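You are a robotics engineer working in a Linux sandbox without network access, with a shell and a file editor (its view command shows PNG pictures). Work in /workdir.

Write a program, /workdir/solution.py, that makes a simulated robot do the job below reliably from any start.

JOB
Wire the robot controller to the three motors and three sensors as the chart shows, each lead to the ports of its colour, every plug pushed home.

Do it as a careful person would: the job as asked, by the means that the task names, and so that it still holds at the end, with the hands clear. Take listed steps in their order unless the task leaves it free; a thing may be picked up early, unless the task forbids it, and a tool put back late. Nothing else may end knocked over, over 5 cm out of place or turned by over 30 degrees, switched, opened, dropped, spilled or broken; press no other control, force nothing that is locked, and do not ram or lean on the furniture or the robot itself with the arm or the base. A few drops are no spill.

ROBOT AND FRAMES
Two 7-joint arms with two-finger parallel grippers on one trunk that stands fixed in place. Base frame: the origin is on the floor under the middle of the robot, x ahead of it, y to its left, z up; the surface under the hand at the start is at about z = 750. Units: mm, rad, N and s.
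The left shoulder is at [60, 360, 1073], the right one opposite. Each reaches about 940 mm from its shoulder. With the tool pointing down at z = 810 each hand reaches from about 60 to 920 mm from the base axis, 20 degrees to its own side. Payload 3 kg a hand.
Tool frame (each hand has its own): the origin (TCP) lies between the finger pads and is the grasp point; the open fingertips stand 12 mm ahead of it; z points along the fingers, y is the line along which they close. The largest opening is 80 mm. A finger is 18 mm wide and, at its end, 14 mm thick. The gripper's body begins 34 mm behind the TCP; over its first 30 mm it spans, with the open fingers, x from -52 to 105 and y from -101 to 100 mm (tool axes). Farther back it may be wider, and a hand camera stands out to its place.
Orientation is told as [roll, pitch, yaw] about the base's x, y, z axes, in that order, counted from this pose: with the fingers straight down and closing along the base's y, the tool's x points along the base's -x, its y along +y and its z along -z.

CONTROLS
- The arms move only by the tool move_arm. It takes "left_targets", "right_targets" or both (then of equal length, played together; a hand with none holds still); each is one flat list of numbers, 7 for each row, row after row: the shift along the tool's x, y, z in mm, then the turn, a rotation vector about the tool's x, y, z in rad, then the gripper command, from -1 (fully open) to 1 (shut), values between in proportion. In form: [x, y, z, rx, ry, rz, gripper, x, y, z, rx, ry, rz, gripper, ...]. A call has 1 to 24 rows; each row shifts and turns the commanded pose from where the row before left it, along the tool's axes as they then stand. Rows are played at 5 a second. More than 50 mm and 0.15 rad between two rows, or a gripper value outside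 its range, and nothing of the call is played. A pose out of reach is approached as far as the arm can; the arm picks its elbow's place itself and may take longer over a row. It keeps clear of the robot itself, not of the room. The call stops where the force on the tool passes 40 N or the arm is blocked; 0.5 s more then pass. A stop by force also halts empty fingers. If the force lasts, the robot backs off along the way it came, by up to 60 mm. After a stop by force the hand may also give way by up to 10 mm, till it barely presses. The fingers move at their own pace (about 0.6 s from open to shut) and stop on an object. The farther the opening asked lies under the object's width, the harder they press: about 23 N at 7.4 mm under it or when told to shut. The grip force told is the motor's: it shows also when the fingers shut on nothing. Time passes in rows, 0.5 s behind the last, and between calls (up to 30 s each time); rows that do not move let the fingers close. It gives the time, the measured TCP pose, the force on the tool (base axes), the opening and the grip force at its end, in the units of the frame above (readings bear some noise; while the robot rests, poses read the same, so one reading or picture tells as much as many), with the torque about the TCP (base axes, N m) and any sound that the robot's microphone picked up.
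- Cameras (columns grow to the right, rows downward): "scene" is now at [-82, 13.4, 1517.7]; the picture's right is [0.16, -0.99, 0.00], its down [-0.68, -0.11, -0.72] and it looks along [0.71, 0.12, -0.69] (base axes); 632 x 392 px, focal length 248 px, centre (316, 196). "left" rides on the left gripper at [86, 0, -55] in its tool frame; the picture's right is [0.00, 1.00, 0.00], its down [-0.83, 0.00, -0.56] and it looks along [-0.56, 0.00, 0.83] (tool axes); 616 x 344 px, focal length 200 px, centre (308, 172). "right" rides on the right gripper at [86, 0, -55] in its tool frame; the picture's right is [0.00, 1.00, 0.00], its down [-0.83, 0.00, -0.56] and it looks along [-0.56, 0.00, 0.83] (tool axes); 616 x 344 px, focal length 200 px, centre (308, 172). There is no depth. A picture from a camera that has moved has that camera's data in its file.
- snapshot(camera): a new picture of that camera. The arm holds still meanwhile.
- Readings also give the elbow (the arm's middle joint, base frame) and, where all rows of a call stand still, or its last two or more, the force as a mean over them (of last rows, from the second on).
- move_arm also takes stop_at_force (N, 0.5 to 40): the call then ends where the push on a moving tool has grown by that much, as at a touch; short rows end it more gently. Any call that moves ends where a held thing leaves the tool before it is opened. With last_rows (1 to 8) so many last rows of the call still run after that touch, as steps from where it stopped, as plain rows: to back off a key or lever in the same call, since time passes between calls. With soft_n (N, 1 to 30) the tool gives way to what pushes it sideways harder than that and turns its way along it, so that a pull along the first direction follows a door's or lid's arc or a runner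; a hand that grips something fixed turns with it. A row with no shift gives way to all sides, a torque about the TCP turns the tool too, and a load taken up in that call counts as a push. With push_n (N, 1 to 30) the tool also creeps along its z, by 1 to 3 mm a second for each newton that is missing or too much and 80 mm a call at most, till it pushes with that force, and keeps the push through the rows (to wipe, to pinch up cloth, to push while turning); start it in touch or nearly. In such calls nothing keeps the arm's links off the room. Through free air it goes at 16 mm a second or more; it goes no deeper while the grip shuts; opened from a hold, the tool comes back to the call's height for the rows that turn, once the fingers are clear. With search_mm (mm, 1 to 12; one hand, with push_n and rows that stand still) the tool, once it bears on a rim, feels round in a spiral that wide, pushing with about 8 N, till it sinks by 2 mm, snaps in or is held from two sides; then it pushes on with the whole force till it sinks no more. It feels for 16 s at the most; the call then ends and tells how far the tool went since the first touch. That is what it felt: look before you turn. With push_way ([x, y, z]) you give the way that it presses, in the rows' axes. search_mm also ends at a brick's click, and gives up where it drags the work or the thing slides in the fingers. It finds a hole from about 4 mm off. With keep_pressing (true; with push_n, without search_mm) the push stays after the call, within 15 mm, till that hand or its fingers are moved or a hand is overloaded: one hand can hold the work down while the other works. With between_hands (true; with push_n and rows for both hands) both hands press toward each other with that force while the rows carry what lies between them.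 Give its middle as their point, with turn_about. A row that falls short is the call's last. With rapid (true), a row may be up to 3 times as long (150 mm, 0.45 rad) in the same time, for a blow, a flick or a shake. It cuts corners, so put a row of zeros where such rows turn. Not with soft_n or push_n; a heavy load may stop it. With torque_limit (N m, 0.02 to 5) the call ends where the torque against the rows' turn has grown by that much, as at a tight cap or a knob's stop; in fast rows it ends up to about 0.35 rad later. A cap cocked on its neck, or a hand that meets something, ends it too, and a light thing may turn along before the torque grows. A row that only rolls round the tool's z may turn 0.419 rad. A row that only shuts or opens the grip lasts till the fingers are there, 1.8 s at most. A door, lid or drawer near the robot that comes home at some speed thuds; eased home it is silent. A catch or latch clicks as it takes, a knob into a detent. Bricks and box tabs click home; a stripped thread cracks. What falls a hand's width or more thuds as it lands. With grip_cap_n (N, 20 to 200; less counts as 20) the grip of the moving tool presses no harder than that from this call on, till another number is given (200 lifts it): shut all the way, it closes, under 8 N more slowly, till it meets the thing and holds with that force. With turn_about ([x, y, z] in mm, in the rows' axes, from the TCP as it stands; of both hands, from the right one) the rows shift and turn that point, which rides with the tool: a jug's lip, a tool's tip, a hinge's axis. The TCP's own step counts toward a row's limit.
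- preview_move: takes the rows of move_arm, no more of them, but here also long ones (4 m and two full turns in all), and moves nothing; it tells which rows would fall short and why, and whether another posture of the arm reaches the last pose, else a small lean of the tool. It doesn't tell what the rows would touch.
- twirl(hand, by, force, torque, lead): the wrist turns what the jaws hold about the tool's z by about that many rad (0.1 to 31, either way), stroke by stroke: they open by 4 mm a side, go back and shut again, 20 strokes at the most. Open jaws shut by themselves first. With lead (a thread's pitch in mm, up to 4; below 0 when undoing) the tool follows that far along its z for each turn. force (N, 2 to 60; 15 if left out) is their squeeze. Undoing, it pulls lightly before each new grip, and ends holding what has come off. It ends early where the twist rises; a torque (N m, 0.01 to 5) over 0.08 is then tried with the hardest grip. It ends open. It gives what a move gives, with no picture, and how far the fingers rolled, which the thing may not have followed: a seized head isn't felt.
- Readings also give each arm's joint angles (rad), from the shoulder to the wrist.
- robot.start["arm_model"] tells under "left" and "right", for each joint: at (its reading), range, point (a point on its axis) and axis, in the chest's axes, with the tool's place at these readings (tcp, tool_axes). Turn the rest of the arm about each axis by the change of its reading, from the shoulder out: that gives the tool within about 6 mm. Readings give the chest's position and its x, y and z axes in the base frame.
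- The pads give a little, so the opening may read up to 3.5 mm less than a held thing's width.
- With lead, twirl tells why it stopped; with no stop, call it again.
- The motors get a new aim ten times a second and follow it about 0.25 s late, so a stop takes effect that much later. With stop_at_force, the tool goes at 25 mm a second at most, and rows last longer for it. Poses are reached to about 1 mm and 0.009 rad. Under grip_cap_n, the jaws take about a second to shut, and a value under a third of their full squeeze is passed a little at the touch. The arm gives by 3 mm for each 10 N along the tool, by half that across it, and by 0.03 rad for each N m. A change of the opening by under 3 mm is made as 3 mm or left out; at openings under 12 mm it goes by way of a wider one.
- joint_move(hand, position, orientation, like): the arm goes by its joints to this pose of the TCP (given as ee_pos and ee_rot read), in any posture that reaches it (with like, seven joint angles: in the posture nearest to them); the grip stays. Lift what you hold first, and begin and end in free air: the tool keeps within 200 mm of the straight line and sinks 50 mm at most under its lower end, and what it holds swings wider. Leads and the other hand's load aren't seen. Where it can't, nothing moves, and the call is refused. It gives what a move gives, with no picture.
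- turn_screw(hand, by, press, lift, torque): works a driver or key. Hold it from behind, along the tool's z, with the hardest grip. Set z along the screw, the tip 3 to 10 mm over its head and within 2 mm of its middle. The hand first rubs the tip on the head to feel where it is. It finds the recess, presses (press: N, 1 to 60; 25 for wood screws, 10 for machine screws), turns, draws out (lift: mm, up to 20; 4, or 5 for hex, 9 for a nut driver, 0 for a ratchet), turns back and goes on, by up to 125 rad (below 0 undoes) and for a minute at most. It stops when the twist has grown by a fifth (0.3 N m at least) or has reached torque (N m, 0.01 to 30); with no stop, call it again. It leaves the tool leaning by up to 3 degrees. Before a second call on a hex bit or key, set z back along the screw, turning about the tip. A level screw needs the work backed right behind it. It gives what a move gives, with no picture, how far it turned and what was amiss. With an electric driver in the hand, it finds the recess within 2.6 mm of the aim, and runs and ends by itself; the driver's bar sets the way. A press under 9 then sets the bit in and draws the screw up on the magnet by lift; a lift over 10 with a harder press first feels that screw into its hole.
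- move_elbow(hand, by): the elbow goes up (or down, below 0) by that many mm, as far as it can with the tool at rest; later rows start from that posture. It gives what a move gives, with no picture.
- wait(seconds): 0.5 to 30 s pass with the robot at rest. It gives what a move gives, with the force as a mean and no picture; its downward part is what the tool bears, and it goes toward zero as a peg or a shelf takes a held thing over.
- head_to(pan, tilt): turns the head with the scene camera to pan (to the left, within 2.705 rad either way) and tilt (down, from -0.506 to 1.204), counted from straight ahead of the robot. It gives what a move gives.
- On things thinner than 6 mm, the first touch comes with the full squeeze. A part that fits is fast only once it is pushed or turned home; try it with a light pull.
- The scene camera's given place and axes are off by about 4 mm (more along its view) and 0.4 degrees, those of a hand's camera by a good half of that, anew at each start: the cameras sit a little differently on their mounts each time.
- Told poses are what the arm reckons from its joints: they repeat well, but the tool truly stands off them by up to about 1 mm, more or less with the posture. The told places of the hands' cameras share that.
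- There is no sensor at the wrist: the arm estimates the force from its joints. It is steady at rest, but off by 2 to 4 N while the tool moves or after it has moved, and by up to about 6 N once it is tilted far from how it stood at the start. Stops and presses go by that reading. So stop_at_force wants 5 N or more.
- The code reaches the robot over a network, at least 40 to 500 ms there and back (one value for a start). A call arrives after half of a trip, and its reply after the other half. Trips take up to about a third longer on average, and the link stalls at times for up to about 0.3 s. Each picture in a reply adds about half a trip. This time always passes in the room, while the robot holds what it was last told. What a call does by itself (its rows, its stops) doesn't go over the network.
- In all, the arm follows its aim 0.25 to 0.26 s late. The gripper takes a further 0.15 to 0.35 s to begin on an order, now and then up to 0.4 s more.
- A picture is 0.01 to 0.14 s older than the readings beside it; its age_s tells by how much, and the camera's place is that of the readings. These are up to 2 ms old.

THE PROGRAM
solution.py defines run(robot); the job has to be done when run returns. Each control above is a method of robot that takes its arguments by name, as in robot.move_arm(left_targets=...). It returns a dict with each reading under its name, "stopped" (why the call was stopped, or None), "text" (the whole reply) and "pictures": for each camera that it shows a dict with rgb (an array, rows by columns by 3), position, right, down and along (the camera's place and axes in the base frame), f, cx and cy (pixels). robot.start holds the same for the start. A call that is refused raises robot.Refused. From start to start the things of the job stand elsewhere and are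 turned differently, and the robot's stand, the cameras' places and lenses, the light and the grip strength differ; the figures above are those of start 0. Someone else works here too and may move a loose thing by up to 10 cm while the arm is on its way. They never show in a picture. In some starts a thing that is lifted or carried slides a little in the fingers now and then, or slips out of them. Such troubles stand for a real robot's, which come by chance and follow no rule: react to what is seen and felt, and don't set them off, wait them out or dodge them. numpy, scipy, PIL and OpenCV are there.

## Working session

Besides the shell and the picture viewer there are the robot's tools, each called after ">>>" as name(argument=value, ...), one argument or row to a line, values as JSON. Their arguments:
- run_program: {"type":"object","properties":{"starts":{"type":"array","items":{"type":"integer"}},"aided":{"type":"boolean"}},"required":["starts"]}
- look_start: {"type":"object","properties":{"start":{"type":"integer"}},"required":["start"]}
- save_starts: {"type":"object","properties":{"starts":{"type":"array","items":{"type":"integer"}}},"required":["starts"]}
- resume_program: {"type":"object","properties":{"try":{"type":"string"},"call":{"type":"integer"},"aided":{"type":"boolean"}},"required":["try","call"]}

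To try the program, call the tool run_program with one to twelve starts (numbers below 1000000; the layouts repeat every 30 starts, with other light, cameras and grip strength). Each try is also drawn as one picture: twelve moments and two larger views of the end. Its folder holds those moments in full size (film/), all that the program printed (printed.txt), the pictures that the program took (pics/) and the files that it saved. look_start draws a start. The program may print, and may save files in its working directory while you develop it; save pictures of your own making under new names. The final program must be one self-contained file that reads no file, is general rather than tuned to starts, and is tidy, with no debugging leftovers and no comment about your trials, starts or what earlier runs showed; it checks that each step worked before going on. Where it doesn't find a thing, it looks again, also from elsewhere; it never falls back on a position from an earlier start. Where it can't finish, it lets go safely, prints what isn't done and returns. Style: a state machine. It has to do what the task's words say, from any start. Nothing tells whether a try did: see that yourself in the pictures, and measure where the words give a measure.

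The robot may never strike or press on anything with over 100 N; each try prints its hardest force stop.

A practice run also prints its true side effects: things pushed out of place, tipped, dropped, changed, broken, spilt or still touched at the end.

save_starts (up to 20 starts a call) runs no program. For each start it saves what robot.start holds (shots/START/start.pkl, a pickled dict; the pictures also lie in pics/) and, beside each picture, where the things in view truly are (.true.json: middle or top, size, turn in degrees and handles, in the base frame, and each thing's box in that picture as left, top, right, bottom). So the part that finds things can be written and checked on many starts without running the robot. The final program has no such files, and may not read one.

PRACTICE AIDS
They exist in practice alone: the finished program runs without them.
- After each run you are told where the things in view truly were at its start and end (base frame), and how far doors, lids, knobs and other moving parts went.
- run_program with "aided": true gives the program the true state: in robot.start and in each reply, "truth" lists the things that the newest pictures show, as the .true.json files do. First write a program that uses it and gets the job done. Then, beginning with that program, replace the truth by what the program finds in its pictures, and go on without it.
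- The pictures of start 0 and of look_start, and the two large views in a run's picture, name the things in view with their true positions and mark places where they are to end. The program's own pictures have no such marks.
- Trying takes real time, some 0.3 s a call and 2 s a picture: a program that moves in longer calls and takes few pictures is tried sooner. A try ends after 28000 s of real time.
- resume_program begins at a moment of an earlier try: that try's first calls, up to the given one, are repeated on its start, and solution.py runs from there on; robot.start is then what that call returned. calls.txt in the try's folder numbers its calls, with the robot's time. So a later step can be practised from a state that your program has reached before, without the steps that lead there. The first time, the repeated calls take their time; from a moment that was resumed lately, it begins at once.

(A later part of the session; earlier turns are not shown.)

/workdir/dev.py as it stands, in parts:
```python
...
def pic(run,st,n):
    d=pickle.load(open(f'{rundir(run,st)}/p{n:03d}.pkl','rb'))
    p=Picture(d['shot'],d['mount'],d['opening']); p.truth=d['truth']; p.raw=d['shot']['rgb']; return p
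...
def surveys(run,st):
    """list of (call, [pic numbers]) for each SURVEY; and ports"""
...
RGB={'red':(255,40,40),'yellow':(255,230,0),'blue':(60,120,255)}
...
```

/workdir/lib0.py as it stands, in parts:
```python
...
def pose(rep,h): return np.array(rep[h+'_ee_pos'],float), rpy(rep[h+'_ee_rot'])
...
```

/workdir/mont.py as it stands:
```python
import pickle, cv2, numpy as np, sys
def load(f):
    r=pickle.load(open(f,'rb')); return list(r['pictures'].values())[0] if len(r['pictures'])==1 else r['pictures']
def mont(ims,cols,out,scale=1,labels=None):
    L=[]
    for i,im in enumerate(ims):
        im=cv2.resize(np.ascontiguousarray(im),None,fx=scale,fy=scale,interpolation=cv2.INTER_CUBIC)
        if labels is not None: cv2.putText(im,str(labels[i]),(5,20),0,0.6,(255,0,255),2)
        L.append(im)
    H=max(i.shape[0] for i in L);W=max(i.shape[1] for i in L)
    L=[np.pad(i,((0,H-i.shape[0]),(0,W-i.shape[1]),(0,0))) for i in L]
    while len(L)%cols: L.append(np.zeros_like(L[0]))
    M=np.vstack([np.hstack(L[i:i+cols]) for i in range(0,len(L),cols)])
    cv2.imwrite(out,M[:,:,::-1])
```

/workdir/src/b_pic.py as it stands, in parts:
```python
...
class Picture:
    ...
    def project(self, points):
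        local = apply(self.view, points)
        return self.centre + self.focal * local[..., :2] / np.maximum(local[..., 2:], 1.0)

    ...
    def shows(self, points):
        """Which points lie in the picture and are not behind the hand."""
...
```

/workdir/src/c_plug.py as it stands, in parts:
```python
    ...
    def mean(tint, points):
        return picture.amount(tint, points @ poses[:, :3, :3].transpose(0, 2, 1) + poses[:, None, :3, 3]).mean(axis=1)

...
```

>>> run_program(
  starts=[12,13,14,15,16,17,18,19,20,21,22,23],
  aided=true,
)

```text
start 12: the program ran to its end; ended at 54 s after 42 calls; force stops 0; side effects: none; picture: runs/016_start12/film.png
truly, at the start (base frame, mm): red motor lead middle [579.0, 378.0, 753.0]; red motor plug middle [696.0, 330.0, 757.0], turned -123.0 degrees; red motor plug middle [673.0, 293.0, 757.0], turned -123.0 degrees; yellow motor lead middle [513.0, 55.0, 757.0]; yellow motor plug middle [597.0, 150.0, 758.0], turned 145.0 degrees; yellow motor plug middle [615.0, 116.0, 758.0], turned 110.0 degrees; blue motor lead middle [572.0, 64.0, 753.0]; blue motor plug middle [697.0, 43.0, 757.0], turned -109.0 degrees; blue motor plug middle [682.0, 2.0, 757.0], turned -109.0 degrees; red sensor lead middle [529.0, -157.0, 753.0]; red sensor plug middle [643.0, -100.0, 757.0], turned -73.0 degrees; red sensor plug middle [655.0, -142.0, 757.0], turned -73.0 degrees; yellow sensor lead middle [503.0, -280.0, 753.0]; yellow sensor plug middle [610.0, -211.0, 757.0], turned -67.0 degrees; yellow sensor plug middle [627.0, -252.0, 757.0], turned -67.0 degrees; blue sensor lead middle [535.0, -358.0, 753.0]
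truly, at the end (base frame, mm): red motor lead middle [579.0, 378.0, 753.0]; red motor plug middle [696.0, 330.0, 757.0], turned -123.0 degrees; red motor plug middle [673.0, 293.0, 757.0], turned -123.0 degrees; yellow motor lead middle [513.0, 55.0, 757.0]; yellow motor plug middle [597.0, 150.0, 758.0], turned 145.0 degrees; yellow motor plug middle [615.0, 116.0, 758.0], turned 110.0 degrees; blue motor lead middle [572.0, 64.0, 753.0]; blue motor plug middle [697.0, 43.0, 757.0], turned -109.0 degrees; blue motor plug middle [682.0, 2.0, 757.0], turned -109.0 degrees; red sensor lead middle [529.0, -157.0, 753.0]; red sensor plug middle [643.0, -100.0, 757.0], turned -73.0 degrees; red sensor plug middle [655.0, -142.0, 757.0], turned -73.0 degrees; yellow sensor lead middle [503.0, -280.0, 753.0]; yellow sensor plug middle [610.0, -211.0, 757.0], turned -67.0 degrees; yellow sensor plug middle [627.0, -252.0, 757.0], turned -67.0 degrees; blue sensor lead middle [535.0, -358.0, 753.0]

start 13: the program ran to its end; ended at 48 s after 42 calls; force stops 0; side effects: none; picture: runs/016_start13/film.png
truly, at the start (base frame, mm): red motor lead middle [470.0, 406.0, 753.0]; red motor plug middle [593.0, 438.0, 757.0], turned -85.0 degrees; red motor plug middle [596.0, 394.0, 757.0], turned -85.0 degrees; yellow motor lead middle [499.0, 219.0, 753.0]; yellow motor plug middle [606.0, 287.0, 757.0], turned -67.0 degrees; yellow motor plug middle [623.0, 247.0, 757.0], turned -67.0 degrees; blue motor lead middle [433.0, 183.0, 755.0]; blue motor plug middle [558.0, 173.0, 758.0], turned -105.0 degrees; blue motor plug middle [549.0, 130.0, 757.0], turned -106.0 degrees; red sensor lead middle [492.0, 100.0, 753.0]; red sensor plug middle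 [610.0, 57.0, 757.0], turned -121.0 degrees; red sensor plug middle [591.0, 18.0, 757.0], turned -120.0 degrees; yellow sensor lead middle [515.0, -153.0, 754.0]; yellow sensor plug middle [604.0, -68.0, 757.0], turned -63.0 degrees; yellow sensor plug middle [645.0, -115.0, 757.0], turned -66.0 degrees; blue sensor lead middle [431.0, -211.0, 753.0]
truly, at the end (base frame, mm): red motor lead middle [470.0, 406.0, 753.0]; red motor plug middle [593.0, 438.0, 757.0], turned -85.0 degrees; red motor plug middle [596.0, 394.0, 757.0], turned -85.0 degrees; yellow motor lead middle [499.0, 219.0, 753.0]; yellow motor plug middle [606.0, 287.0, 757.0], turned -67.0 degrees; yellow motor plug middle [623.0, 247.0, 757.0], turned -67.0 degrees; blue motor lead middle [433.0, 183.0, 755.0]; blue motor plug middle [558.0, 173.0, 758.0], turned -105.0 degrees; blue motor plug middle [549.0, 130.0, 757.0], turned -106.0 degrees; red sensor lead middle [492.0, 100.0, 753.0]; red sensor plug middle [610.0, 57.0, 757.0], turned -121.0 degrees; red sensor plug middle [591.0, 18.0, 757.0], turned -120.0 degrees; yellow sensor lead middle [515.0, -153.0, 754.0]; yellow sensor plug middle [604.0, -68.0, 757.0], turned -63.0 degrees; yellow sensor plug middle [645.0, -115.0, 757.0], turned -66.0 degrees; blue sensor lead middle [431.0, -211.0, 753.0]

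start 14: the program ran to its end; ended at 57 s after 42 calls; force stops 0; side effects: none; picture: runs/016_start14/film.png
truly, at the start (base frame, mm): red motor lead middle [572.0, 347.0, 753.0]; red motor plug middle [685.0, 406.0, 757.0], turned -71.0 degrees; red motor plug middle [696.0, 366.0, 757.0], turned -73.0 degrees; yellow motor lead middle [610.0, 304.0, 756.0]; yellow motor plug middle [726.0, 266.0, 757.0], turned -120.0 degrees; yellow motor plug middle [713.0, 224.0, 757.0], turned -119.0 degrees; blue motor lead middle [638.0, 27.0, 756.0]; blue motor plug middle [717.0, 129.0, 757.0], turned -49.0 degrees; blue motor plug middle [749.0, 89.0, 758.0], turned -52.0 degrees; red sensor lead middle [613.0, 76.0, 755.0]; red sensor plug middle [727.0, 23.0, 758.0], turned -124.0 degrees; red sensor plug middle [705.0, -15.0, 757.0], turned -124.0 degrees; yellow sensor lead middle [574.0, -95.0, 753.0]; yellow sensor plug middle [701.0, -104.0, 757.0], turned -104.0 degrees; yellow sensor plug middle [690.0, -147.0, 757.0], turned -104.0 degrees; blue sensor lead middle [620.0, -229.0, 753.0]
truly, at the end (base frame, mm): red motor lead middle [572.0, 347.0, 753.0]; red motor plug middle [685.0, 406.0, 757.0], turned -71.0 degrees; red motor plug middle [696.0, 366.0, 757.0], turned -73.0 degrees; yellow motor lead middle [610.0, 304.0, 756.0]; yellow motor plug middle [726.0, 266.0, 757.0], turned -120.0 degrees; yellow motor plug middle [713.0, 224.0, 757.0], turned -119.0 degrees; blue motor lead middle [638.0, 27.0, 756.0]; blue motor plug middle [717.0, 129.0, 757.0], turned -49.0 degrees; blue motor plug middle [749.0, 89.0, 758.0], turned -52.0 degrees; red sensor lead middle [613.0, 76.0, 755.0]; red sensor plug middle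 [727.0, 23.0, 758.0], turned -124.0 degrees; red sensor plug middle [705.0, -15.0, 757.0], turned -124.0 degrees; yellow sensor lead middle [574.0, -95.0, 753.0]; yellow sensor plug middle [701.0, -104.0, 757.0], turned -104.0 degrees; yellow sensor plug middle [690.0, -147.0, 757.0], turned -104.0 degrees; blue sensor lead middle [620.0, -229.0, 753.0]

start 15: the program ran to its end; ended at 57 s after 42 calls; force stops 0; side effects: none; picture: runs/016_start15/film.png
truly, at the start (base frame, mm): red motor lead middle [492.0, 286.0, 753.0]; red motor plug middle [604.0, 344.0, 757.0], turned -73.0 degrees; red motor plug middle [618.0, 302.0, 757.0], turned -73.0 degrees; yellow motor lead middle [507.0, 212.0, 753.0]; yellow motor plug middle [633.0, 227.0, 757.0], turned -94.0 degrees; yellow motor plug middle [630.0, 183.0, 757.0], turned -94.0 degrees; blue motor lead middle [509.0, 96.0, 753.0]; blue motor plug middle [631.0, 131.0, 757.0], turned -84.0 degrees; blue motor plug middle [635.0, 88.0, 757.0], turned -84.0 degrees; red sensor lead middle [531.0, 3.0, 753.0]; red sensor plug middle [655.0, 33.0, 757.0], turned -86.0 degrees; red sensor plug middle [658.0, -11.0, 757.0], turned -86.0 degrees; yellow sensor lead middle [528.0, -87.0, 753.0]; yellow sensor plug middle [655.0, -83.0, 757.0], turned -98.0 degrees; yellow sensor plug middle [649.0, -127.0, 757.0], turned -98.0 degrees; blue sensor lead middle [512.0, -267.0, 753.0]
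truly, at the end (base frame, mm): red motor lead middle [492.0, 286.0, 753.0]; red motor plug middle [604.0, 344.0, 757.0], turned -73.0 degrees; red motor plug middle [618.0, 302.0, 757.0], turned -73.0 degrees; yellow motor lead middle [507.0, 212.0, 753.0]; yellow motor plug middle [633.0, 227.0, 757.0], turned -94.0 degrees; yellow motor plug middle [630.0, 183.0, 757.0], turned -94.0 degrees; blue motor lead middle [509.0, 96.0, 753.0]; blue motor plug middle [631.0, 131.0, 757.0], turned -84.0 degrees; blue motor plug middle [635.0, 88.0, 757.0], turned -84.0 degrees; red sensor lead middle [531.0, 3.0, 753.0]; red sensor plug middle [655.0, 33.0, 757.0], turned -86.0 degrees; red sensor plug middle [658.0, -11.0, 757.0], turned -86.0 degrees; yellow sensor lead middle [528.0, -87.0, 753.0]; yellow sensor plug middle [655.0, -83.0, 757.0], turned -98.0 degrees; yellow sensor plug middle [649.0, -127.0, 757.0], turned -98.0 degrees; blue sensor lead middle [512.0, -267.0, 753.0]

start 16: the program ran to its end; ended at 54 s after 42 calls; force stops 0; side effects: none; picture: runs/016_start16/film.png
truly, at the start (base frame, mm): red motor lead middle [465.0, 215.0, 753.0]; red motor plug middle [590.0, 232.0, 757.0], turned -92.0 degrees; red motor plug middle [589.0, 188.0, 757.0], turned -92.0 degrees; yellow motor lead middle [620.0, 265.0, 753.0]; yellow motor plug middle [747.0, 274.0, 757.0], turned -96.0 degrees; yellow motor plug middle [742.0, 230.0, 757.0], turned -96.0 degrees; blue motor lead middle [538.0, 100.0, 753.0]; blue motor plug middle [661.0, 69.0, 757.0], turned -114.0 degrees; blue motor plug middle [643.0, 29.0, 757.0], turned -114.0 degrees; red sensor lead middle [611.0, -104.0, 753.0]; red sensor plug middle [732.0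, -62.0, 757.0], turned -81.0 degrees; red sensor plug middle [739.0, -106.0, 757.0], turned -81.0 degrees; yellow sensor lead middle [566.0, -219.0, 753.0]; yellow sensor plug middle [661.0, -134.0, 757.0], turned -58.0 degrees; yellow sensor plug middle [685.0, -171.0, 757.0], turned -58.0 degrees; blue sensor lead middle [484.0, -320.0, 753.0]
truly, at the end (base frame, mm): red motor lead middle [465.0, 215.0, 753.0]; red motor plug middle [590.0, 232.0, 757.0], turned -92.0 degrees; red motor plug middle [589.0, 188.0, 757.0], turned -92.0 degrees; yellow motor lead middle [620.0, 265.0, 753.0]; yellow motor plug middle [747.0, 274.0, 757.0], turned -96.0 degrees; yellow motor plug middle [742.0, 230.0, 757.0], turned -96.0 degrees; blue motor lead middle [538.0, 100.0, 753.0]; blue motor plug middle [661.0, 69.0, 757.0], turned -114.0 degrees; blue motor plug middle [643.0, 29.0, 757.0], turned -114.0 degrees; red sensor lead middle [611.0, -104.0, 753.0]; red sensor plug middle [732.0, -62.0, 757.0], turned -81.0 degrees; red sensor plug middle [739.0, -106.0, 757.0], turned -81.0 degrees; yellow sensor lead middle [566.0, -219.0, 753.0]; yellow sensor plug middle [661.0, -134.0, 757.0], turned -58.0 degrees; yellow sensor plug middle [685.0, -171.0, 757.0], turned -58.0 degrees; blue sensor lead middle [484.0, -320.0, 753.0]

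start 17: the program ran to its end; ended at 44 s after 42 calls; force stops 0; side effects: none; picture: runs/016_start17/film.png
truly, at the start (base frame, mm): red motor lead middle [562.0, 300.0, 753.0]; red motor plug middle [673.0, 363.0, 757.0], turned -70.0 degrees; red motor plug middle [687.0, 322.0, 757.0], turned -70.0 degrees; yellow motor lead middle [590.0, 154.0, 753.0]; yellow motor plug middle [697.0, 222.0, 757.0], turned -68.0 degrees; yellow motor plug middle [714.0, 181.0, 757.0], turned -68.0 degrees; blue motor lead middle [571.0, 107.0, 757.0]; blue motor plug middle [693.0, 107.0, 757.0], turned -98.0 degrees; blue motor plug middle [687.0, 64.0, 757.0], turned -97.0 degrees; red sensor lead middle [483.0, 76.0, 754.0]; red sensor plug middle [601.0, 123.0, 758.0], turned -78.0 degrees; red sensor plug middle [611.0, 80.0, 757.0], turned -77.0 degrees; yellow sensor lead middle [487.0, -132.0, 753.0]; yellow sensor plug middle [612.0, -109.0, 757.0], turned -89.0 degrees; yellow sensor plug middle [613.0, -153.0, 757.0], turned -90.0 degrees; blue sensor lead middle [530.0, -219.0, 753.0]
truly, at the end (base frame, mm): red motor lead middle [562.0, 300.0, 753.0]; red motor plug middle [673.0, 363.0, 757.0], turned -70.0 degrees; red motor plug middle [687.0, 322.0, 757.0], turned -70.0 degrees; yellow motor lead middle [590.0, 154.0, 753.0]; yellow motor plug middle [697.0, 222.0, 757.0], turned -68.0 degrees; yellow motor plug middle [714.0, 181.0, 757.0], turned -68.0 degrees; blue motor lead middle [571.0, 107.0, 757.0]; blue motor plug middle [693.0, 107.0, 757.0], turned -98.0 degrees; blue motor plug middle [687.0, 64.0, 757.0], turned -97.0 degrees; red sensor lead middle [483.0, 76.0, 754.0]; red sensor plug middle [601.0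, 123.0, 758.0], turned -78.0 degrees; red sensor plug middle [611.0, 80.0, 757.0], turned -77.0 degrees; yellow sensor lead middle [487.0, -132.0, 753.0]; yellow sensor plug middle [612.0, -109.0, 757.0], turned -89.0 degrees; yellow sensor plug middle [613.0, -153.0, 757.0], turned -90.0 degrees; blue sensor lead middle [530.0, -219.0, 753.0]

start 18: the program ran to its end; ended at 51 s after 42 calls; force stops 0; side effects: none; picture: runs/016_start18/film.png
truly, at the start (base frame, mm): red motor lead middle [472.0, 351.0, 753.0]; red motor plug middle [602.0, 349.0, 757.0], turned -94.0 degrees; red motor plug middle [590.0, 328.0, 757.0], turned -89.0 degrees; yellow motor lead middle [552.0, 268.0, 753.0]; yellow motor plug middle [678.0, 270.0, 757.0], turned -95.0 degrees; yellow motor plug middle [674.0, 226.0, 757.0], turned -100.0 degrees; blue motor lead middle [526.0, 97.0, 753.0]; blue motor plug middle [640.0, 152.0, 757.0], turned -74.0 degrees; blue motor plug middle [652.0, 110.0, 757.0], turned -74.0 degrees; red sensor lead middle [628.0, 131.0, 759.0]; red sensor plug middle [747.0, 92.0, 757.0], turned -117.0 degrees; red sensor plug middle [727.0, 53.0, 757.0], turned -117.0 degrees; yellow sensor lead middle [529.0, -45.0, 753.0]; yellow sensor plug middle [653.0, -17.0, 757.0], turned -87.0 degrees; yellow sensor plug middle [655.0, -61.0, 757.0], turned -87.0 degrees; blue sensor lead middle [501.0, -213.0, 753.0]
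truly, at the end (base frame, mm): red motor lead middle [472.0, 351.0, 753.0]; red motor plug middle [602.0, 349.0, 757.0], turned -94.0 degrees; red motor plug middle [590.0, 328.0, 757.0], turned -89.0 degrees; yellow motor lead middle [552.0, 268.0, 753.0]; yellow motor plug middle [678.0, 270.0, 757.0], turned -95.0 degrees; yellow motor plug middle [674.0, 226.0, 757.0], turned -100.0 degrees; blue motor lead middle [526.0, 97.0, 753.0]; blue motor plug middle [640.0, 152.0, 757.0], turned -74.0 degrees; blue motor plug middle [652.0, 110.0, 757.0], turned -74.0 degrees; red sensor lead middle [628.0, 131.0, 759.0]; red sensor plug middle [747.0, 92.0, 757.0], turned -117.0 degrees; red sensor plug middle [727.0, 53.0, 757.0], turned -117.0 degrees; yellow sensor lead middle [529.0, -45.0, 753.0]; yellow sensor plug middle [653.0, -17.0, 757.0], turned -87.0 degrees; yellow sensor plug middle [655.0, -61.0, 757.0], turned -87.0 degrees; blue sensor lead middle [501.0, -213.0, 753.0]

start 19: the program ran to its end; ended at 47 s after 42 calls; force stops 0; side effects: none; picture: runs/016_start19/film.png
truly, at the start (base frame, mm): red motor lead middle [558.0, 255.0, 753.0]; red motor plug middle [675.0, 207.0, 757.0], turned -122.0 degrees; red motor plug middle [652.0, 170.0, 757.0], turned -122.0 degrees; yellow motor lead middle [610.0, 37.0, 753.0]; yellow motor plug middle [717.0, 105.0, 757.0], turned -68.0 degrees; yellow motor plug middle [734.0, 64.0, 757.0], turned -68.0 degrees; blue motor lead middle [582.0, -76.0, 753.0]; blue motor plug middle [696.0, -22.0, 757.0], turned -74.0 degrees; blue motor plug middle [708.0, -64.0, 757.0], turned -74.0 degrees; red sensor lead middle [542.0, -213.0, 754.0]; red sensor plug middle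 [652.0, -148.0, 757.0], turned -68.0 degrees; red sensor plug middle [665.0, -186.0, 757.0], turned -66.0 degrees; yellow sensor lead middle [491.0, -241.0, 755.0]; yellow sensor plug middle [620.0, -247.0, 758.0], turned -100.0 degrees; yellow sensor plug middle [608.0, -284.0, 757.0], turned -100.0 degrees; blue sensor lead middle [543.0, -448.0, 753.0]
truly, at the end (base frame, mm): red motor lead middle [558.0, 255.0, 753.0]; red motor plug middle [675.0, 207.0, 757.0], turned -122.0 degrees; red motor plug middle [652.0, 170.0, 757.0], turned -122.0 degrees; yellow motor lead middle [610.0, 37.0, 753.0]; yellow motor plug middle [717.0, 105.0, 757.0], turned -68.0 degrees; yellow motor plug middle [734.0, 64.0, 757.0], turned -68.0 degrees; blue motor lead middle [582.0, -76.0, 753.0]; blue motor plug middle [696.0, -22.0, 757.0], turned -74.0 degrees; blue motor plug middle [708.0, -64.0, 757.0], turned -74.0 degrees; red sensor lead middle [542.0, -213.0, 754.0]; red sensor plug middle [652.0, -148.0, 757.0], turned -68.0 degrees; red sensor plug middle [665.0, -186.0, 757.0], turned -66.0 degrees; yellow sensor lead middle [491.0, -241.0, 755.0]; yellow sensor plug middle [620.0, -247.0, 758.0], turned -100.0 degrees; yellow sensor plug middle [608.0, -284.0, 757.0], turned -100.0 degrees; blue sensor lead middle [543.0, -448.0, 753.0]

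start 20: the program ran to its end; ended at 54 s after 42 calls; force stops 0; side effects: none; picture: runs/016_start20/film.png
truly, at the start (base frame, mm): red motor lead middle [520.0, 279.0, 754.0]; red motor plug middle [623.0, 357.0, 757.0], turned -62.0 degrees; red motor plug middle [638.0, 315.0, 757.0], turned -63.0 degrees; yellow motor lead middle [534.0, 207.0, 754.0]; yellow motor plug middle [659.0, 225.0, 757.0], turned -89.0 degrees; yellow motor plug middle [658.0, 182.0, 757.0], turned -93.0 degrees; blue motor lead middle [619.0, 145.0, 753.0]; blue motor plug middle [746.0, 139.0, 757.0], turned -103.0 degrees; blue motor plug middle [736.0, 96.0, 757.0], turned -103.0 degrees; red sensor lead middle [559.0, 50.0, 753.0]; red sensor plug middle [674.0, -6.0, 757.0], turned -126.0 degrees; red sensor plug middle [648.0, -42.0, 757.0], turned -126.0 degrees; yellow sensor lead middle [512.0, -63.0, 753.0]; yellow sensor plug middle [636.0, -95.0, 757.0], turned -114.0 degrees; yellow sensor plug middle [617.0, -135.0, 757.0], turned -114.0 degrees; blue sensor lead middle [515.0, -179.0, 753.0]
truly, at the end (base frame, mm): red motor lead middle [520.0, 279.0, 754.0]; red motor plug middle [623.0, 357.0, 757.0], turned -62.0 degrees; red motor plug middle [638.0, 315.0, 757.0], turned -63.0 degrees; yellow motor lead middle [534.0, 207.0, 754.0]; yellow motor plug middle [659.0, 225.0, 757.0], turned -89.0 degrees; yellow motor plug middle [658.0, 182.0, 757.0], turned -93.0 degrees; blue motor lead middle [619.0, 145.0, 753.0]; blue motor plug middle [746.0, 139.0, 757.0], turned -103.0 degrees; blue motor plug middle [736.0, 96.0, 757.0], turned -103.0 degrees; red sensor lead middle [559.0, 50.0, 753.0]; red sensor plug middle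 [674.0, -6.0, 757.0], turned -126.0 degrees; red sensor plug middle [648.0, -42.0, 757.0], turned -126.0 degrees; yellow sensor lead middle [512.0, -63.0, 753.0]; yellow sensor plug middle [636.0, -95.0, 757.0], turned -114.0 degrees; yellow sensor plug middle [617.0, -135.0, 757.0], turned -114.0 degrees; blue sensor lead middle [515.0, -179.0, 753.0]

start 21: the program ran to its end; ended at 53 s after 42 calls; force stops 0; side effects: none; picture: runs/016_start21/film.png
truly, at the start (base frame, mm): red motor lead middle [594.0, 270.0, 753.0]; red motor plug middle [721.0, 271.0, 757.0], turned -99.0 degrees; red motor plug middle [714.0, 228.0, 757.0], turned -99.0 degrees; yellow motor lead middle [590.0, 163.0, 753.0]; yellow motor plug middle [716.0, 176.0, 757.0], turned -94.0 degrees; yellow motor plug middle [713.0, 133.0, 757.0], turned -94.0 degrees; blue motor lead middle [595.0, 7.0, 753.0]; blue motor plug middle [721.0, -1.0, 757.0], turned -104.0 degrees; blue motor plug middle [711.0, -44.0, 757.0], turned -104.0 degrees; red sensor lead middle [560.0, -208.0, 753.0]; red sensor plug middle [659.0, -127.0, 757.0], turned -61.0 degrees; red sensor plug middle [681.0, -166.0, 757.0], turned -61.0 degrees; yellow sensor lead middle [604.0, -317.0, 755.0]; yellow sensor plug middle [724.0, -276.0, 757.0], turned -82.0 degrees; yellow sensor plug middle [730.0, -320.0, 757.0], turned -82.0 degrees; blue sensor lead middle [513.0, -422.0, 753.0]
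truly, at the end (base frame, mm): red motor lead middle [594.0, 270.0, 753.0]; red motor plug middle [721.0, 271.0, 757.0], turned -99.0 degrees; red motor plug middle [714.0, 228.0, 757.0], turned -99.0 degrees; yellow motor lead middle [590.0, 163.0, 753.0]; yellow motor plug middle [716.0, 176.0, 757.0], turned -94.0 degrees; yellow motor plug middle [713.0, 133.0, 757.0], turned -94.0 degrees; blue motor lead middle [595.0, 7.0, 753.0]; blue motor plug middle [721.0, -1.0, 757.0], turned -104.0 degrees; blue motor plug middle [711.0, -44.0, 757.0], turned -104.0 degrees; red sensor lead middle [560.0, -208.0, 753.0]; red sensor plug middle [659.0, -127.0, 757.0], turned -61.0 degrees; red sensor plug middle [681.0, -166.0, 757.0], turned -61.0 degrees; yellow sensor lead middle [604.0, -317.0, 755.0]; yellow sensor plug middle [724.0, -276.0, 757.0], turned -82.0 degrees; yellow sensor plug middle [730.0, -320.0, 757.0], turned -82.0 degrees; blue sensor lead middle [513.0, -422.0, 753.0]

start 22: the program ran to its end; ended at 61 s after 42 calls; force stops 0; side effects: none; picture: runs/016_start22/film.png
truly, at the start (base frame, mm): red motor lead middle [583.0, 302.0, 753.0]; red motor plug middle [703.0, 343.0, 757.0], turned -81.0 degrees; red motor plug middle [710.0, 299.0, 757.0], turned -81.0 degrees; yellow motor lead middle [507.0, 224.0, 753.0]; yellow motor plug middle [630.0, 251.0, 757.0], turned -87.0 degrees; yellow motor plug middle [632.0, 207.0, 757.0], turned -87.0 degrees; blue motor lead middle [588.0, 94.0, 753.0]; blue motor plug middle [697.0, 158.0, 757.0], turned -70.0 degrees; blue motor plug middle [713.0, 117.0, 757.0], turned -70.0 degrees; red sensor lead middle [630.0, -39.0, 754.0]; red sensor plug middle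 [746.0, 11.0, 757.0], turned -74.0 degrees; red sensor plug middle [757.0, -28.0, 757.0], turned -76.0 degrees; yellow sensor lead middle [567.0, -35.0, 756.0]; yellow sensor plug middle [684.0, -81.0, 758.0], turned -117.0 degrees; yellow sensor plug middle [667.0, -114.0, 758.0], turned -118.0 degrees; blue sensor lead middle [534.0, -317.0, 753.0]
truly, at the end (base frame, mm): red motor lead middle [583.0, 302.0, 753.0]; red motor plug middle [703.0, 343.0, 757.0], turned -81.0 degrees; red motor plug middle [710.0, 299.0, 757.0], turned -81.0 degrees; yellow motor lead middle [507.0, 224.0, 753.0]; yellow motor plug middle [630.0, 251.0, 757.0], turned -87.0 degrees; yellow motor plug middle [632.0, 207.0, 757.0], turned -87.0 degrees; blue motor lead middle [588.0, 94.0, 753.0]; blue motor plug middle [697.0, 158.0, 757.0], turned -70.0 degrees; blue motor plug middle [713.0, 117.0, 757.0], turned -70.0 degrees; red sensor lead middle [630.0, -39.0, 754.0]; red sensor plug middle [746.0, 11.0, 757.0], turned -74.0 degrees; red sensor plug middle [757.0, -28.0, 757.0], turned -76.0 degrees; yellow sensor lead middle [567.0, -35.0, 756.0]; yellow sensor plug middle [684.0, -81.0, 758.0], turned -117.0 degrees; yellow sensor plug middle [667.0, -114.0, 758.0], turned -118.0 degrees; blue sensor lead middle [534.0, -317.0, 753.0]

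start 23: the program ran to its end; ended at 63 s after 42 calls; force stops 0; side effects: none; picture: runs/016_start23/film.png
truly, at the start (base frame, mm): red motor lead middle [568.0, 338.0, 753.0]; red motor plug middle [693.0, 313.0, 757.0], turned -111.0 degrees; red motor plug middle [677.0, 272.0, 757.0], turned -111.0 degrees; yellow motor lead middle [630.0, 119.0, 753.0]; yellow motor plug middle [747.0, 142.0, 757.0], turned -76.0 degrees; yellow motor plug middle [758.0, 99.0, 757.0], turned -76.0 degrees; blue motor lead middle [576.0, 21.0, 753.0]; blue motor plug middle [688.0, 80.0, 757.0], turned -72.0 degrees; blue motor plug middle [702.0, 38.0, 757.0], turned -72.0 degrees; red sensor lead middle [614.0, -60.0, 753.0]; red sensor plug middle [739.0, -32.0, 757.0], turned -87.0 degrees; red sensor plug middle [741.0, -76.0, 757.0], turned -87.0 degrees; yellow sensor lead middle [607.0, -152.0, 753.0]; yellow sensor plug middle [735.0, -149.0, 757.0], turned -98.0 degrees; yellow sensor plug middle [728.0, -192.0, 757.0], turned -98.0 degrees; blue sensor lead middle [488.0, -362.0, 753.0]
truly, at the end (base frame, mm): red motor lead middle [568.0, 338.0, 753.0]; red motor plug middle [693.0, 313.0, 757.0], turned -111.0 degrees; red motor plug middle [677.0, 272.0, 757.0], turned -111.0 degrees; yellow motor lead middle [630.0, 119.0, 753.0]; yellow motor plug middle [747.0, 142.0, 757.0], turned -76.0 degrees; yellow motor plug middle [758.0, 99.0, 757.0], turned -76.0 degrees; blue motor lead middle [576.0, 21.0, 753.0]; blue motor plug middle [688.0, 80.0, 757.0], turned -72.0 degrees; blue motor plug middle [702.0, 38.0, 757.0], turned -72.0 degrees; red sensor lead middle [614.0, -60.0, 753.0]; red sensor plug middle [739.0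, -32.0, 757.0], turned -87.0 degrees; red sensor plug middle [741.0, -76.0, 757.0], turned -87.0 degrees; yellow sensor lead middle [607.0, -152.0, 753.0]; yellow sensor plug middle [735.0, -149.0, 757.0], turned -98.0 degrees; yellow sensor plug middle [728.0, -192.0, 757.0], turned -98.0 degrees; blue sensor lead middle [488.0, -362.0, 753.0]
```

>>> run_program(
  starts=[24,25,26,27,28,29],
  aided=true,
)

```text
start 24: the program ran to its end; ended at 66 s after 42 calls; force stops 0; side effects: none; picture: runs/017_start24/film.png
truly, at the start (base frame, mm): red motor lead middle [466.0, 296.0, 753.0]; red motor plug middle [581.0, 350.0, 757.0], turned -75.0 degrees; red motor plug middle [592.0, 308.0, 757.0], turned -75.0 degrees; yellow motor lead middle [505.0, 208.0, 753.0]; yellow motor plug middle [628.0, 243.0, 757.0], turned -78.0 degrees; yellow motor plug middle [630.0, 208.0, 757.0], turned -79.0 degrees; blue motor lead middle [526.0, 129.0, 753.0]; blue motor plug middle [652.0, 144.0, 757.0], turned -88.0 degrees; blue motor plug middle [649.0, 102.0, 757.0], turned -93.0 degrees; red sensor lead middle [446.0, -126.0, 753.0]; red sensor plug middle [534.0, -33.0, 757.0], turned -53.0 degrees; red sensor plug middle [560.0, -68.0, 757.0], turned -53.0 degrees; yellow sensor lead middle [509.0, -100.0, 759.0]; yellow sensor plug middle [633.0, -74.0, 757.0], turned -90.0 degrees; yellow sensor plug middle [633.0, -118.0, 757.0], turned -90.0 degrees; blue sensor lead middle [498.0, -309.0, 753.0]
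truly, at the end (base frame, mm): red motor lead middle [466.0, 296.0, 753.0]; red motor plug middle [581.0, 350.0, 757.0], turned -75.0 degrees; red motor plug middle [592.0, 308.0, 757.0], turned -75.0 degrees; yellow motor lead middle [505.0, 208.0, 753.0]; yellow motor plug middle [628.0, 243.0, 757.0], turned -78.0 degrees; yellow motor plug middle [630.0, 208.0, 757.0], turned -79.0 degrees; blue motor lead middle [526.0, 129.0, 753.0]; blue motor plug middle [652.0, 144.0, 757.0], turned -88.0 degrees; blue motor plug middle [649.0, 102.0, 757.0], turned -93.0 degrees; red sensor lead middle [446.0, -126.0, 753.0]; red sensor plug middle [534.0, -33.0, 757.0], turned -53.0 degrees; red sensor plug middle [560.0, -68.0, 757.0], turned -53.0 degrees; yellow sensor lead middle [509.0, -100.0, 759.0]; yellow sensor plug middle [633.0, -74.0, 757.0], turned -90.0 degrees; yellow sensor plug middle [633.0, -118.0, 757.0], turned -90.0 degrees; blue sensor lead middle [498.0, -309.0, 753.0]

start 25: the program ran to its end; ended at 46 s after 42 calls; force stops 0; side effects: none; picture: runs/017_start25/film.png
truly, at the start (base frame, mm): red motor lead middle [370.0, 115.0, 753.0]; red motor plug middle [476.0, 186.0, 757.0], turned -67.0 degrees; red motor plug middle [494.0, 145.0, 757.0], turned -67.0 degrees; yellow motor lead middle [508.0, 172.0, 757.0]; yellow motor plug middle [627.0, 129.0, 757.0], turned -122.0 degrees; yellow motor plug middle [603.0, 92.0, 757.0], turned -122.0 degrees; blue motor lead middle [448.0, -78.0, 753.0]; blue motor plug middle [574.0, -64.0, 757.0], turned -94.0 degrees; blue motor plug middle [571.0, -108.0, 757.0], turned -94.0 degrees; red sensor lead middle [531.0, -161.0, 753.0]; red sensor plug middle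 [656.0, -136.0, 757.0], turned -89.0 degrees; red sensor plug middle [657.0, -180.0, 757.0], turned -89.0 degrees; yellow sensor lead middle [430.0, -215.0, 753.0]; yellow sensor plug middle [558.0, -217.0, 757.0], turned -101.0 degrees; yellow sensor plug middle [550.0, -260.0, 757.0], turned -101.0 degrees; blue sensor lead middle [519.0, -472.0, 753.0]
truly, at the end (base frame, mm): red motor lead middle [370.0, 115.0, 753.0]; red motor plug middle [476.0, 186.0, 757.0], turned -67.0 degrees; red motor plug middle [494.0, 145.0, 757.0], turned -67.0 degrees; yellow motor lead middle [508.0, 172.0, 757.0]; yellow motor plug middle [627.0, 129.0, 757.0], turned -122.0 degrees; yellow motor plug middle [603.0, 92.0, 757.0], turned -122.0 degrees; blue motor lead middle [448.0, -78.0, 753.0]; blue motor plug middle [574.0, -64.0, 757.0], turned -94.0 degrees; blue motor plug middle [571.0, -108.0, 757.0], turned -94.0 degrees; red sensor lead middle [531.0, -161.0, 753.0]; red sensor plug middle [656.0, -136.0, 757.0], turned -89.0 degrees; red sensor plug middle [657.0, -180.0, 757.0], turned -89.0 degrees; yellow sensor lead middle [430.0, -215.0, 753.0]; yellow sensor plug middle [558.0, -217.0, 757.0], turned -101.0 degrees; yellow sensor plug middle [550.0, -260.0, 757.0], turned -101.0 degrees; blue sensor lead middle [519.0, -472.0, 753.0]

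start 26: the program ran to its end; ended at 51 s after 42 calls; force stops 0; side effects: none; picture: runs/017_start26/film.png
truly, at the start (base frame, mm): red motor lead middle [454.0, 219.0, 753.0]; red motor plug middle [573.0, 262.0, 757.0], turned -80.0 degrees; red motor plug middle [580.0, 219.0, 757.0], turned -80.0 degrees; yellow motor lead middle [476.0, 82.0, 753.0]; yellow motor plug middle [589.0, 138.0, 757.0], turned -74.0 degrees; yellow motor plug middle [602.0, 96.0, 757.0], turned -74.0 degrees; blue motor lead middle [493.0, -49.0, 753.0]; blue motor plug middle [604.0, 11.0, 757.0], turned -72.0 degrees; blue motor plug middle [618.0, -31.0, 757.0], turned -72.0 degrees; red sensor lead middle [493.0, -166.0, 753.0]; red sensor plug middle [619.0, -144.0, 757.0], turned -90.0 degrees; red sensor plug middle [619.0, -188.0, 757.0], turned -90.0 degrees; yellow sensor lead middle [478.0, -234.0, 754.0]; yellow sensor plug middle [601.0, -265.0, 757.0], turned -112.0 degrees; yellow sensor plug middle [588.0, -298.0, 757.0], turned -111.0 degrees; blue sensor lead middle [518.0, -339.0, 753.0]
truly, at the end (base frame, mm): red motor lead middle [454.0, 219.0, 753.0]; red motor plug middle [573.0, 262.0, 757.0], turned -80.0 degrees; red motor plug middle [580.0, 219.0, 757.0], turned -80.0 degrees; yellow motor lead middle [476.0, 82.0, 753.0]; yellow motor plug middle [589.0, 138.0, 757.0], turned -74.0 degrees; yellow motor plug middle [602.0, 96.0, 757.0], turned -74.0 degrees; blue motor lead middle [493.0, -49.0, 753.0]; blue motor plug middle [604.0, 11.0, 757.0], turned -72.0 degrees; blue motor plug middle [618.0, -31.0, 757.0], turned -72.0 degrees; red sensor lead middle [493.0, -166.0, 753.0]; red sensor plug middle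 [619.0, -144.0, 757.0], turned -90.0 degrees; red sensor plug middle [619.0, -188.0, 757.0], turned -90.0 degrees; yellow sensor lead middle [478.0, -234.0, 754.0]; yellow sensor plug middle [601.0, -265.0, 757.0], turned -112.0 degrees; yellow sensor plug middle [588.0, -298.0, 757.0], turned -111.0 degrees; blue sensor lead middle [518.0, -339.0, 753.0]

start 27: the program ran to its end; ended at 58 s after 42 calls; force stops 0; side effects: none; picture: runs/017_start27/film.png
truly, at the start (base frame, mm): red motor lead middle [413.0, 353.0, 753.0]; red motor plug middle [539.0, 369.0, 757.0], turned -93.0 degrees; red motor plug middle [537.0, 325.0, 757.0], turned -93.0 degrees; yellow motor lead middle [521.0, 277.0, 753.0]; yellow motor plug middle [649.0, 281.0, 757.0], turned -104.0 degrees; yellow motor plug middle [639.0, 238.0, 757.0], turned -104.0 degrees; blue motor lead middle [527.0, 136.0, 753.0]; blue motor plug middle [653.0, 150.0, 757.0], turned -94.0 degrees; blue motor plug middle [651.0, 106.0, 757.0], turned -94.0 degrees; red sensor lead middle [444.0, 64.0, 753.0]; red sensor plug middle [571.0, 69.0, 757.0], turned -98.0 degrees; red sensor plug middle [565.0, 25.0, 757.0], turned -98.0 degrees; yellow sensor lead middle [445.0, -139.0, 753.0]; yellow sensor plug middle [571.0, -120.0, 757.0], turned -91.0 degrees; yellow sensor plug middle [570.0, -164.0, 757.0], turned -91.0 degrees; blue sensor lead middle [503.0, -241.0, 753.0]
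truly, at the end (base frame, mm): red motor lead middle [413.0, 353.0, 753.0]; red motor plug middle [539.0, 369.0, 757.0], turned -93.0 degrees; red motor plug middle [537.0, 325.0, 757.0], turned -93.0 degrees; yellow motor lead middle [521.0, 277.0, 753.0]; yellow motor plug middle [649.0, 281.0, 757.0], turned -104.0 degrees; yellow motor plug middle [639.0, 238.0, 757.0], turned -104.0 degrees; blue motor lead middle [527.0, 136.0, 753.0]; blue motor plug middle [653.0, 150.0, 757.0], turned -94.0 degrees; blue motor plug middle [651.0, 106.0, 757.0], turned -94.0 degrees; red sensor lead middle [444.0, 64.0, 753.0]; red sensor plug middle [571.0, 69.0, 757.0], turned -98.0 degrees; red sensor plug middle [565.0, 25.0, 757.0], turned -98.0 degrees; yellow sensor lead middle [445.0, -139.0, 753.0]; yellow sensor plug middle [571.0, -120.0, 757.0], turned -91.0 degrees; yellow sensor plug middle [570.0, -164.0, 757.0], turned -91.0 degrees; blue sensor lead middle [503.0, -241.0, 753.0]

start 28: the program ran to its end; ended at 62 s after 42 calls; force stops 0; side effects: none; picture: runs/017_start28/film.png
truly, at the start (base frame, mm): red motor lead middle [586.0, 294.0, 753.0]; red motor plug middle [707.0, 257.0, 757.0], turned -117.0 degrees; red motor plug middle [687.0, 218.0, 757.0], turned -117.0 degrees; yellow motor lead middle [532.0, 134.0, 753.0]; yellow motor plug middle [646.0, 77.0, 757.0], turned -127.0 degrees; yellow motor plug middle [619.0, 42.0, 757.0], turned -127.0 degrees; blue motor lead middle [593.0, 12.0, 753.0]; blue motor plug middle [710.0, -38.0, 757.0], turned -123.0 degrees; blue motor plug middle [685.0, -75.0, 757.0], turned -123.0 degrees; red sensor lead middle [607.0, -160.0, 753.0]; red sensor plug middle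 [734.0, -157.0, 757.0], turned -99.0 degrees; red sensor plug middle [727.0, -201.0, 757.0], turned -99.0 degrees; yellow sensor lead middle [527.0, -252.0, 753.0]; yellow sensor plug middle [645.0, -212.0, 757.0], turned -78.0 degrees; yellow sensor plug middle [650.0, -227.0, 757.0], turned -73.0 degrees; blue sensor lead middle [606.0, -318.0, 753.0]
truly, at the end (base frame, mm): red motor lead middle [586.0, 294.0, 753.0]; red motor plug middle [707.0, 257.0, 757.0], turned -117.0 degrees; red motor plug middle [687.0, 218.0, 757.0], turned -117.0 degrees; yellow motor lead middle [532.0, 134.0, 753.0]; yellow motor plug middle [646.0, 77.0, 757.0], turned -127.0 degrees; yellow motor plug middle [619.0, 42.0, 757.0], turned -127.0 degrees; blue motor lead middle [593.0, 12.0, 753.0]; blue motor plug middle [710.0, -38.0, 757.0], turned -123.0 degrees; blue motor plug middle [685.0, -75.0, 757.0], turned -123.0 degrees; red sensor lead middle [607.0, -160.0, 753.0]; red sensor plug middle [734.0, -157.0, 757.0], turned -99.0 degrees; red sensor plug middle [727.0, -201.0, 757.0], turned -99.0 degrees; yellow sensor lead middle [527.0, -252.0, 753.0]; yellow sensor plug middle [645.0, -212.0, 757.0], turned -78.0 degrees; yellow sensor plug middle [650.0, -227.0, 757.0], turned -73.0 degrees; blue sensor lead middle [606.0, -318.0, 753.0]

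start 29: the program ran to its end; ended at 60 s after 42 calls; force stops 0; side effects: none; picture: runs/017_start29/film.png
truly, at the start (base frame, mm): red motor lead middle [584.0, 385.0, 753.0]; red motor plug middle [685.0, 461.0, 757.0], turned -63.0 degrees; red motor plug middle [705.0, 422.0, 757.0], turned -63.0 degrees; yellow motor lead middle [509.0, 251.0, 754.0]; yellow motor plug middle [633.0, 263.0, 757.0], turned -94.0 degrees; yellow motor plug middle [634.0, 215.0, 757.0], turned -98.0 degrees; blue motor lead middle [599.0, 217.0, 753.0]; blue motor plug middle [732.0, 206.0, 757.0], turned -103.0 degrees; blue motor plug middle [706.0, 163.0, 757.0], turned -100.0 degrees; red sensor lead middle [613.0, 33.0, 753.0]; red sensor plug middle [722.0, 99.0, 757.0], turned -69.0 degrees; red sensor plug middle [738.0, 58.0, 757.0], turned -69.0 degrees; yellow sensor lead middle [595.0, -120.0, 753.0]; yellow sensor plug middle [686.0, -31.0, 757.0], turned -55.0 degrees; yellow sensor plug middle [711.0, -67.0, 757.0], turned -55.0 degrees; blue sensor lead middle [572.0, -287.0, 753.0]
truly, at the end (base frame, mm): red motor lead middle [584.0, 385.0, 753.0]; red motor plug middle [685.0, 461.0, 757.0], turned -63.0 degrees; red motor plug middle [705.0, 422.0, 757.0], turned -63.0 degrees; yellow motor lead middle [509.0, 251.0, 754.0]; yellow motor plug middle [633.0, 263.0, 757.0], turned -94.0 degrees; yellow motor plug middle [634.0, 215.0, 757.0], turned -98.0 degrees; blue motor lead middle [599.0, 217.0, 753.0]; blue motor plug middle [732.0, 206.0, 757.0], turned -103.0 degrees; blue motor plug middle [706.0, 163.0, 757.0], turned -100.0 degrees; red sensor lead middle [613.0, 33.0, 753.0]; red sensor plug middle [722.0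, 99.0, 757.0], turned -69.0 degrees; red sensor plug middle [738.0, 58.0, 757.0], turned -69.0 degrees; yellow sensor lead middle [595.0, -120.0, 753.0]; yellow sensor plug middle [686.0, -31.0, 757.0], turned -55.0 degrees; yellow sensor plug middle [711.0, -67.0, 757.0], turned -55.0 degrees; blue sensor lead middle [572.0, -287.0, 753.0]
```

```bash
cd /workdir && cat >> dev.py <<'EOF'
def survey_run(st): return 15 if st<12 else 16 if st<24 else 17
def mosaic(P,face,yc,Z=1.0,half=620,depth=400,z=753.0):
    xs=np.arange(face+40,face-depth,-1/Z); ys=np.arange(yc+half,yc-half,-1/Z)
    G=np.stack(np.meshgrid(xs,ys,[z],indexing='ij'),-1)[:,:,0]
    out=np.zeros(G.shape,np.float32); W=np.zeros(G.shape[:2])+1e-30
    for p in P:
        d=np.linalg.norm((G-p.place-[-0,0,0])[...,:2],axis=-1)
        w=p.shows(G)*np.exp(-d/8)
        out+=w[...,None]*cv2.remap(p.rgb,p.project(G).astype(np.float32),None,cv2.INTER_CUBIC); W+=w
    im=(np.clip(out/W[...,None]/1.9,0,1)**0.8*255).astype(np.uint8)
    return np.ascontiguousarray(im),(lambda X:np.round(np.stack([(ys[0]-np.asarray(X)[...,1])*Z,(xs[0]-np.asarray(X)[...,0])*Z],-1)).astype(np.int32))
EOF
cat > t11.py <<'EOF'
import sys
from dev import *
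ims=[];lab=[]
for st in map(int,sys.argv[1:]):
    run=survey_run(st); S,ports=surveys(run,st); P=[pic(run,st,n) for n in S[0][1]]
    face=ports[0].pose[0,3]; yc=np.mean([p.pose[1,3] for p in ports])
    im,px=mosaic(P,face,yc,0.8,half=480,depth=420)
    for p in ports: cv2.circle(im,tuple(px(p.pose[:3,3]).tolist()),4,RGB[p.colour],-1)
    ims.append(im);lab.append(f'{st} face {face:.0f} yc {yc:.0f}')
mont(ims,2,'v/a.png',1,lab)
EOF
python t11.py 0 2 3 4 5 6 8 12
```

```text
(no output)
```

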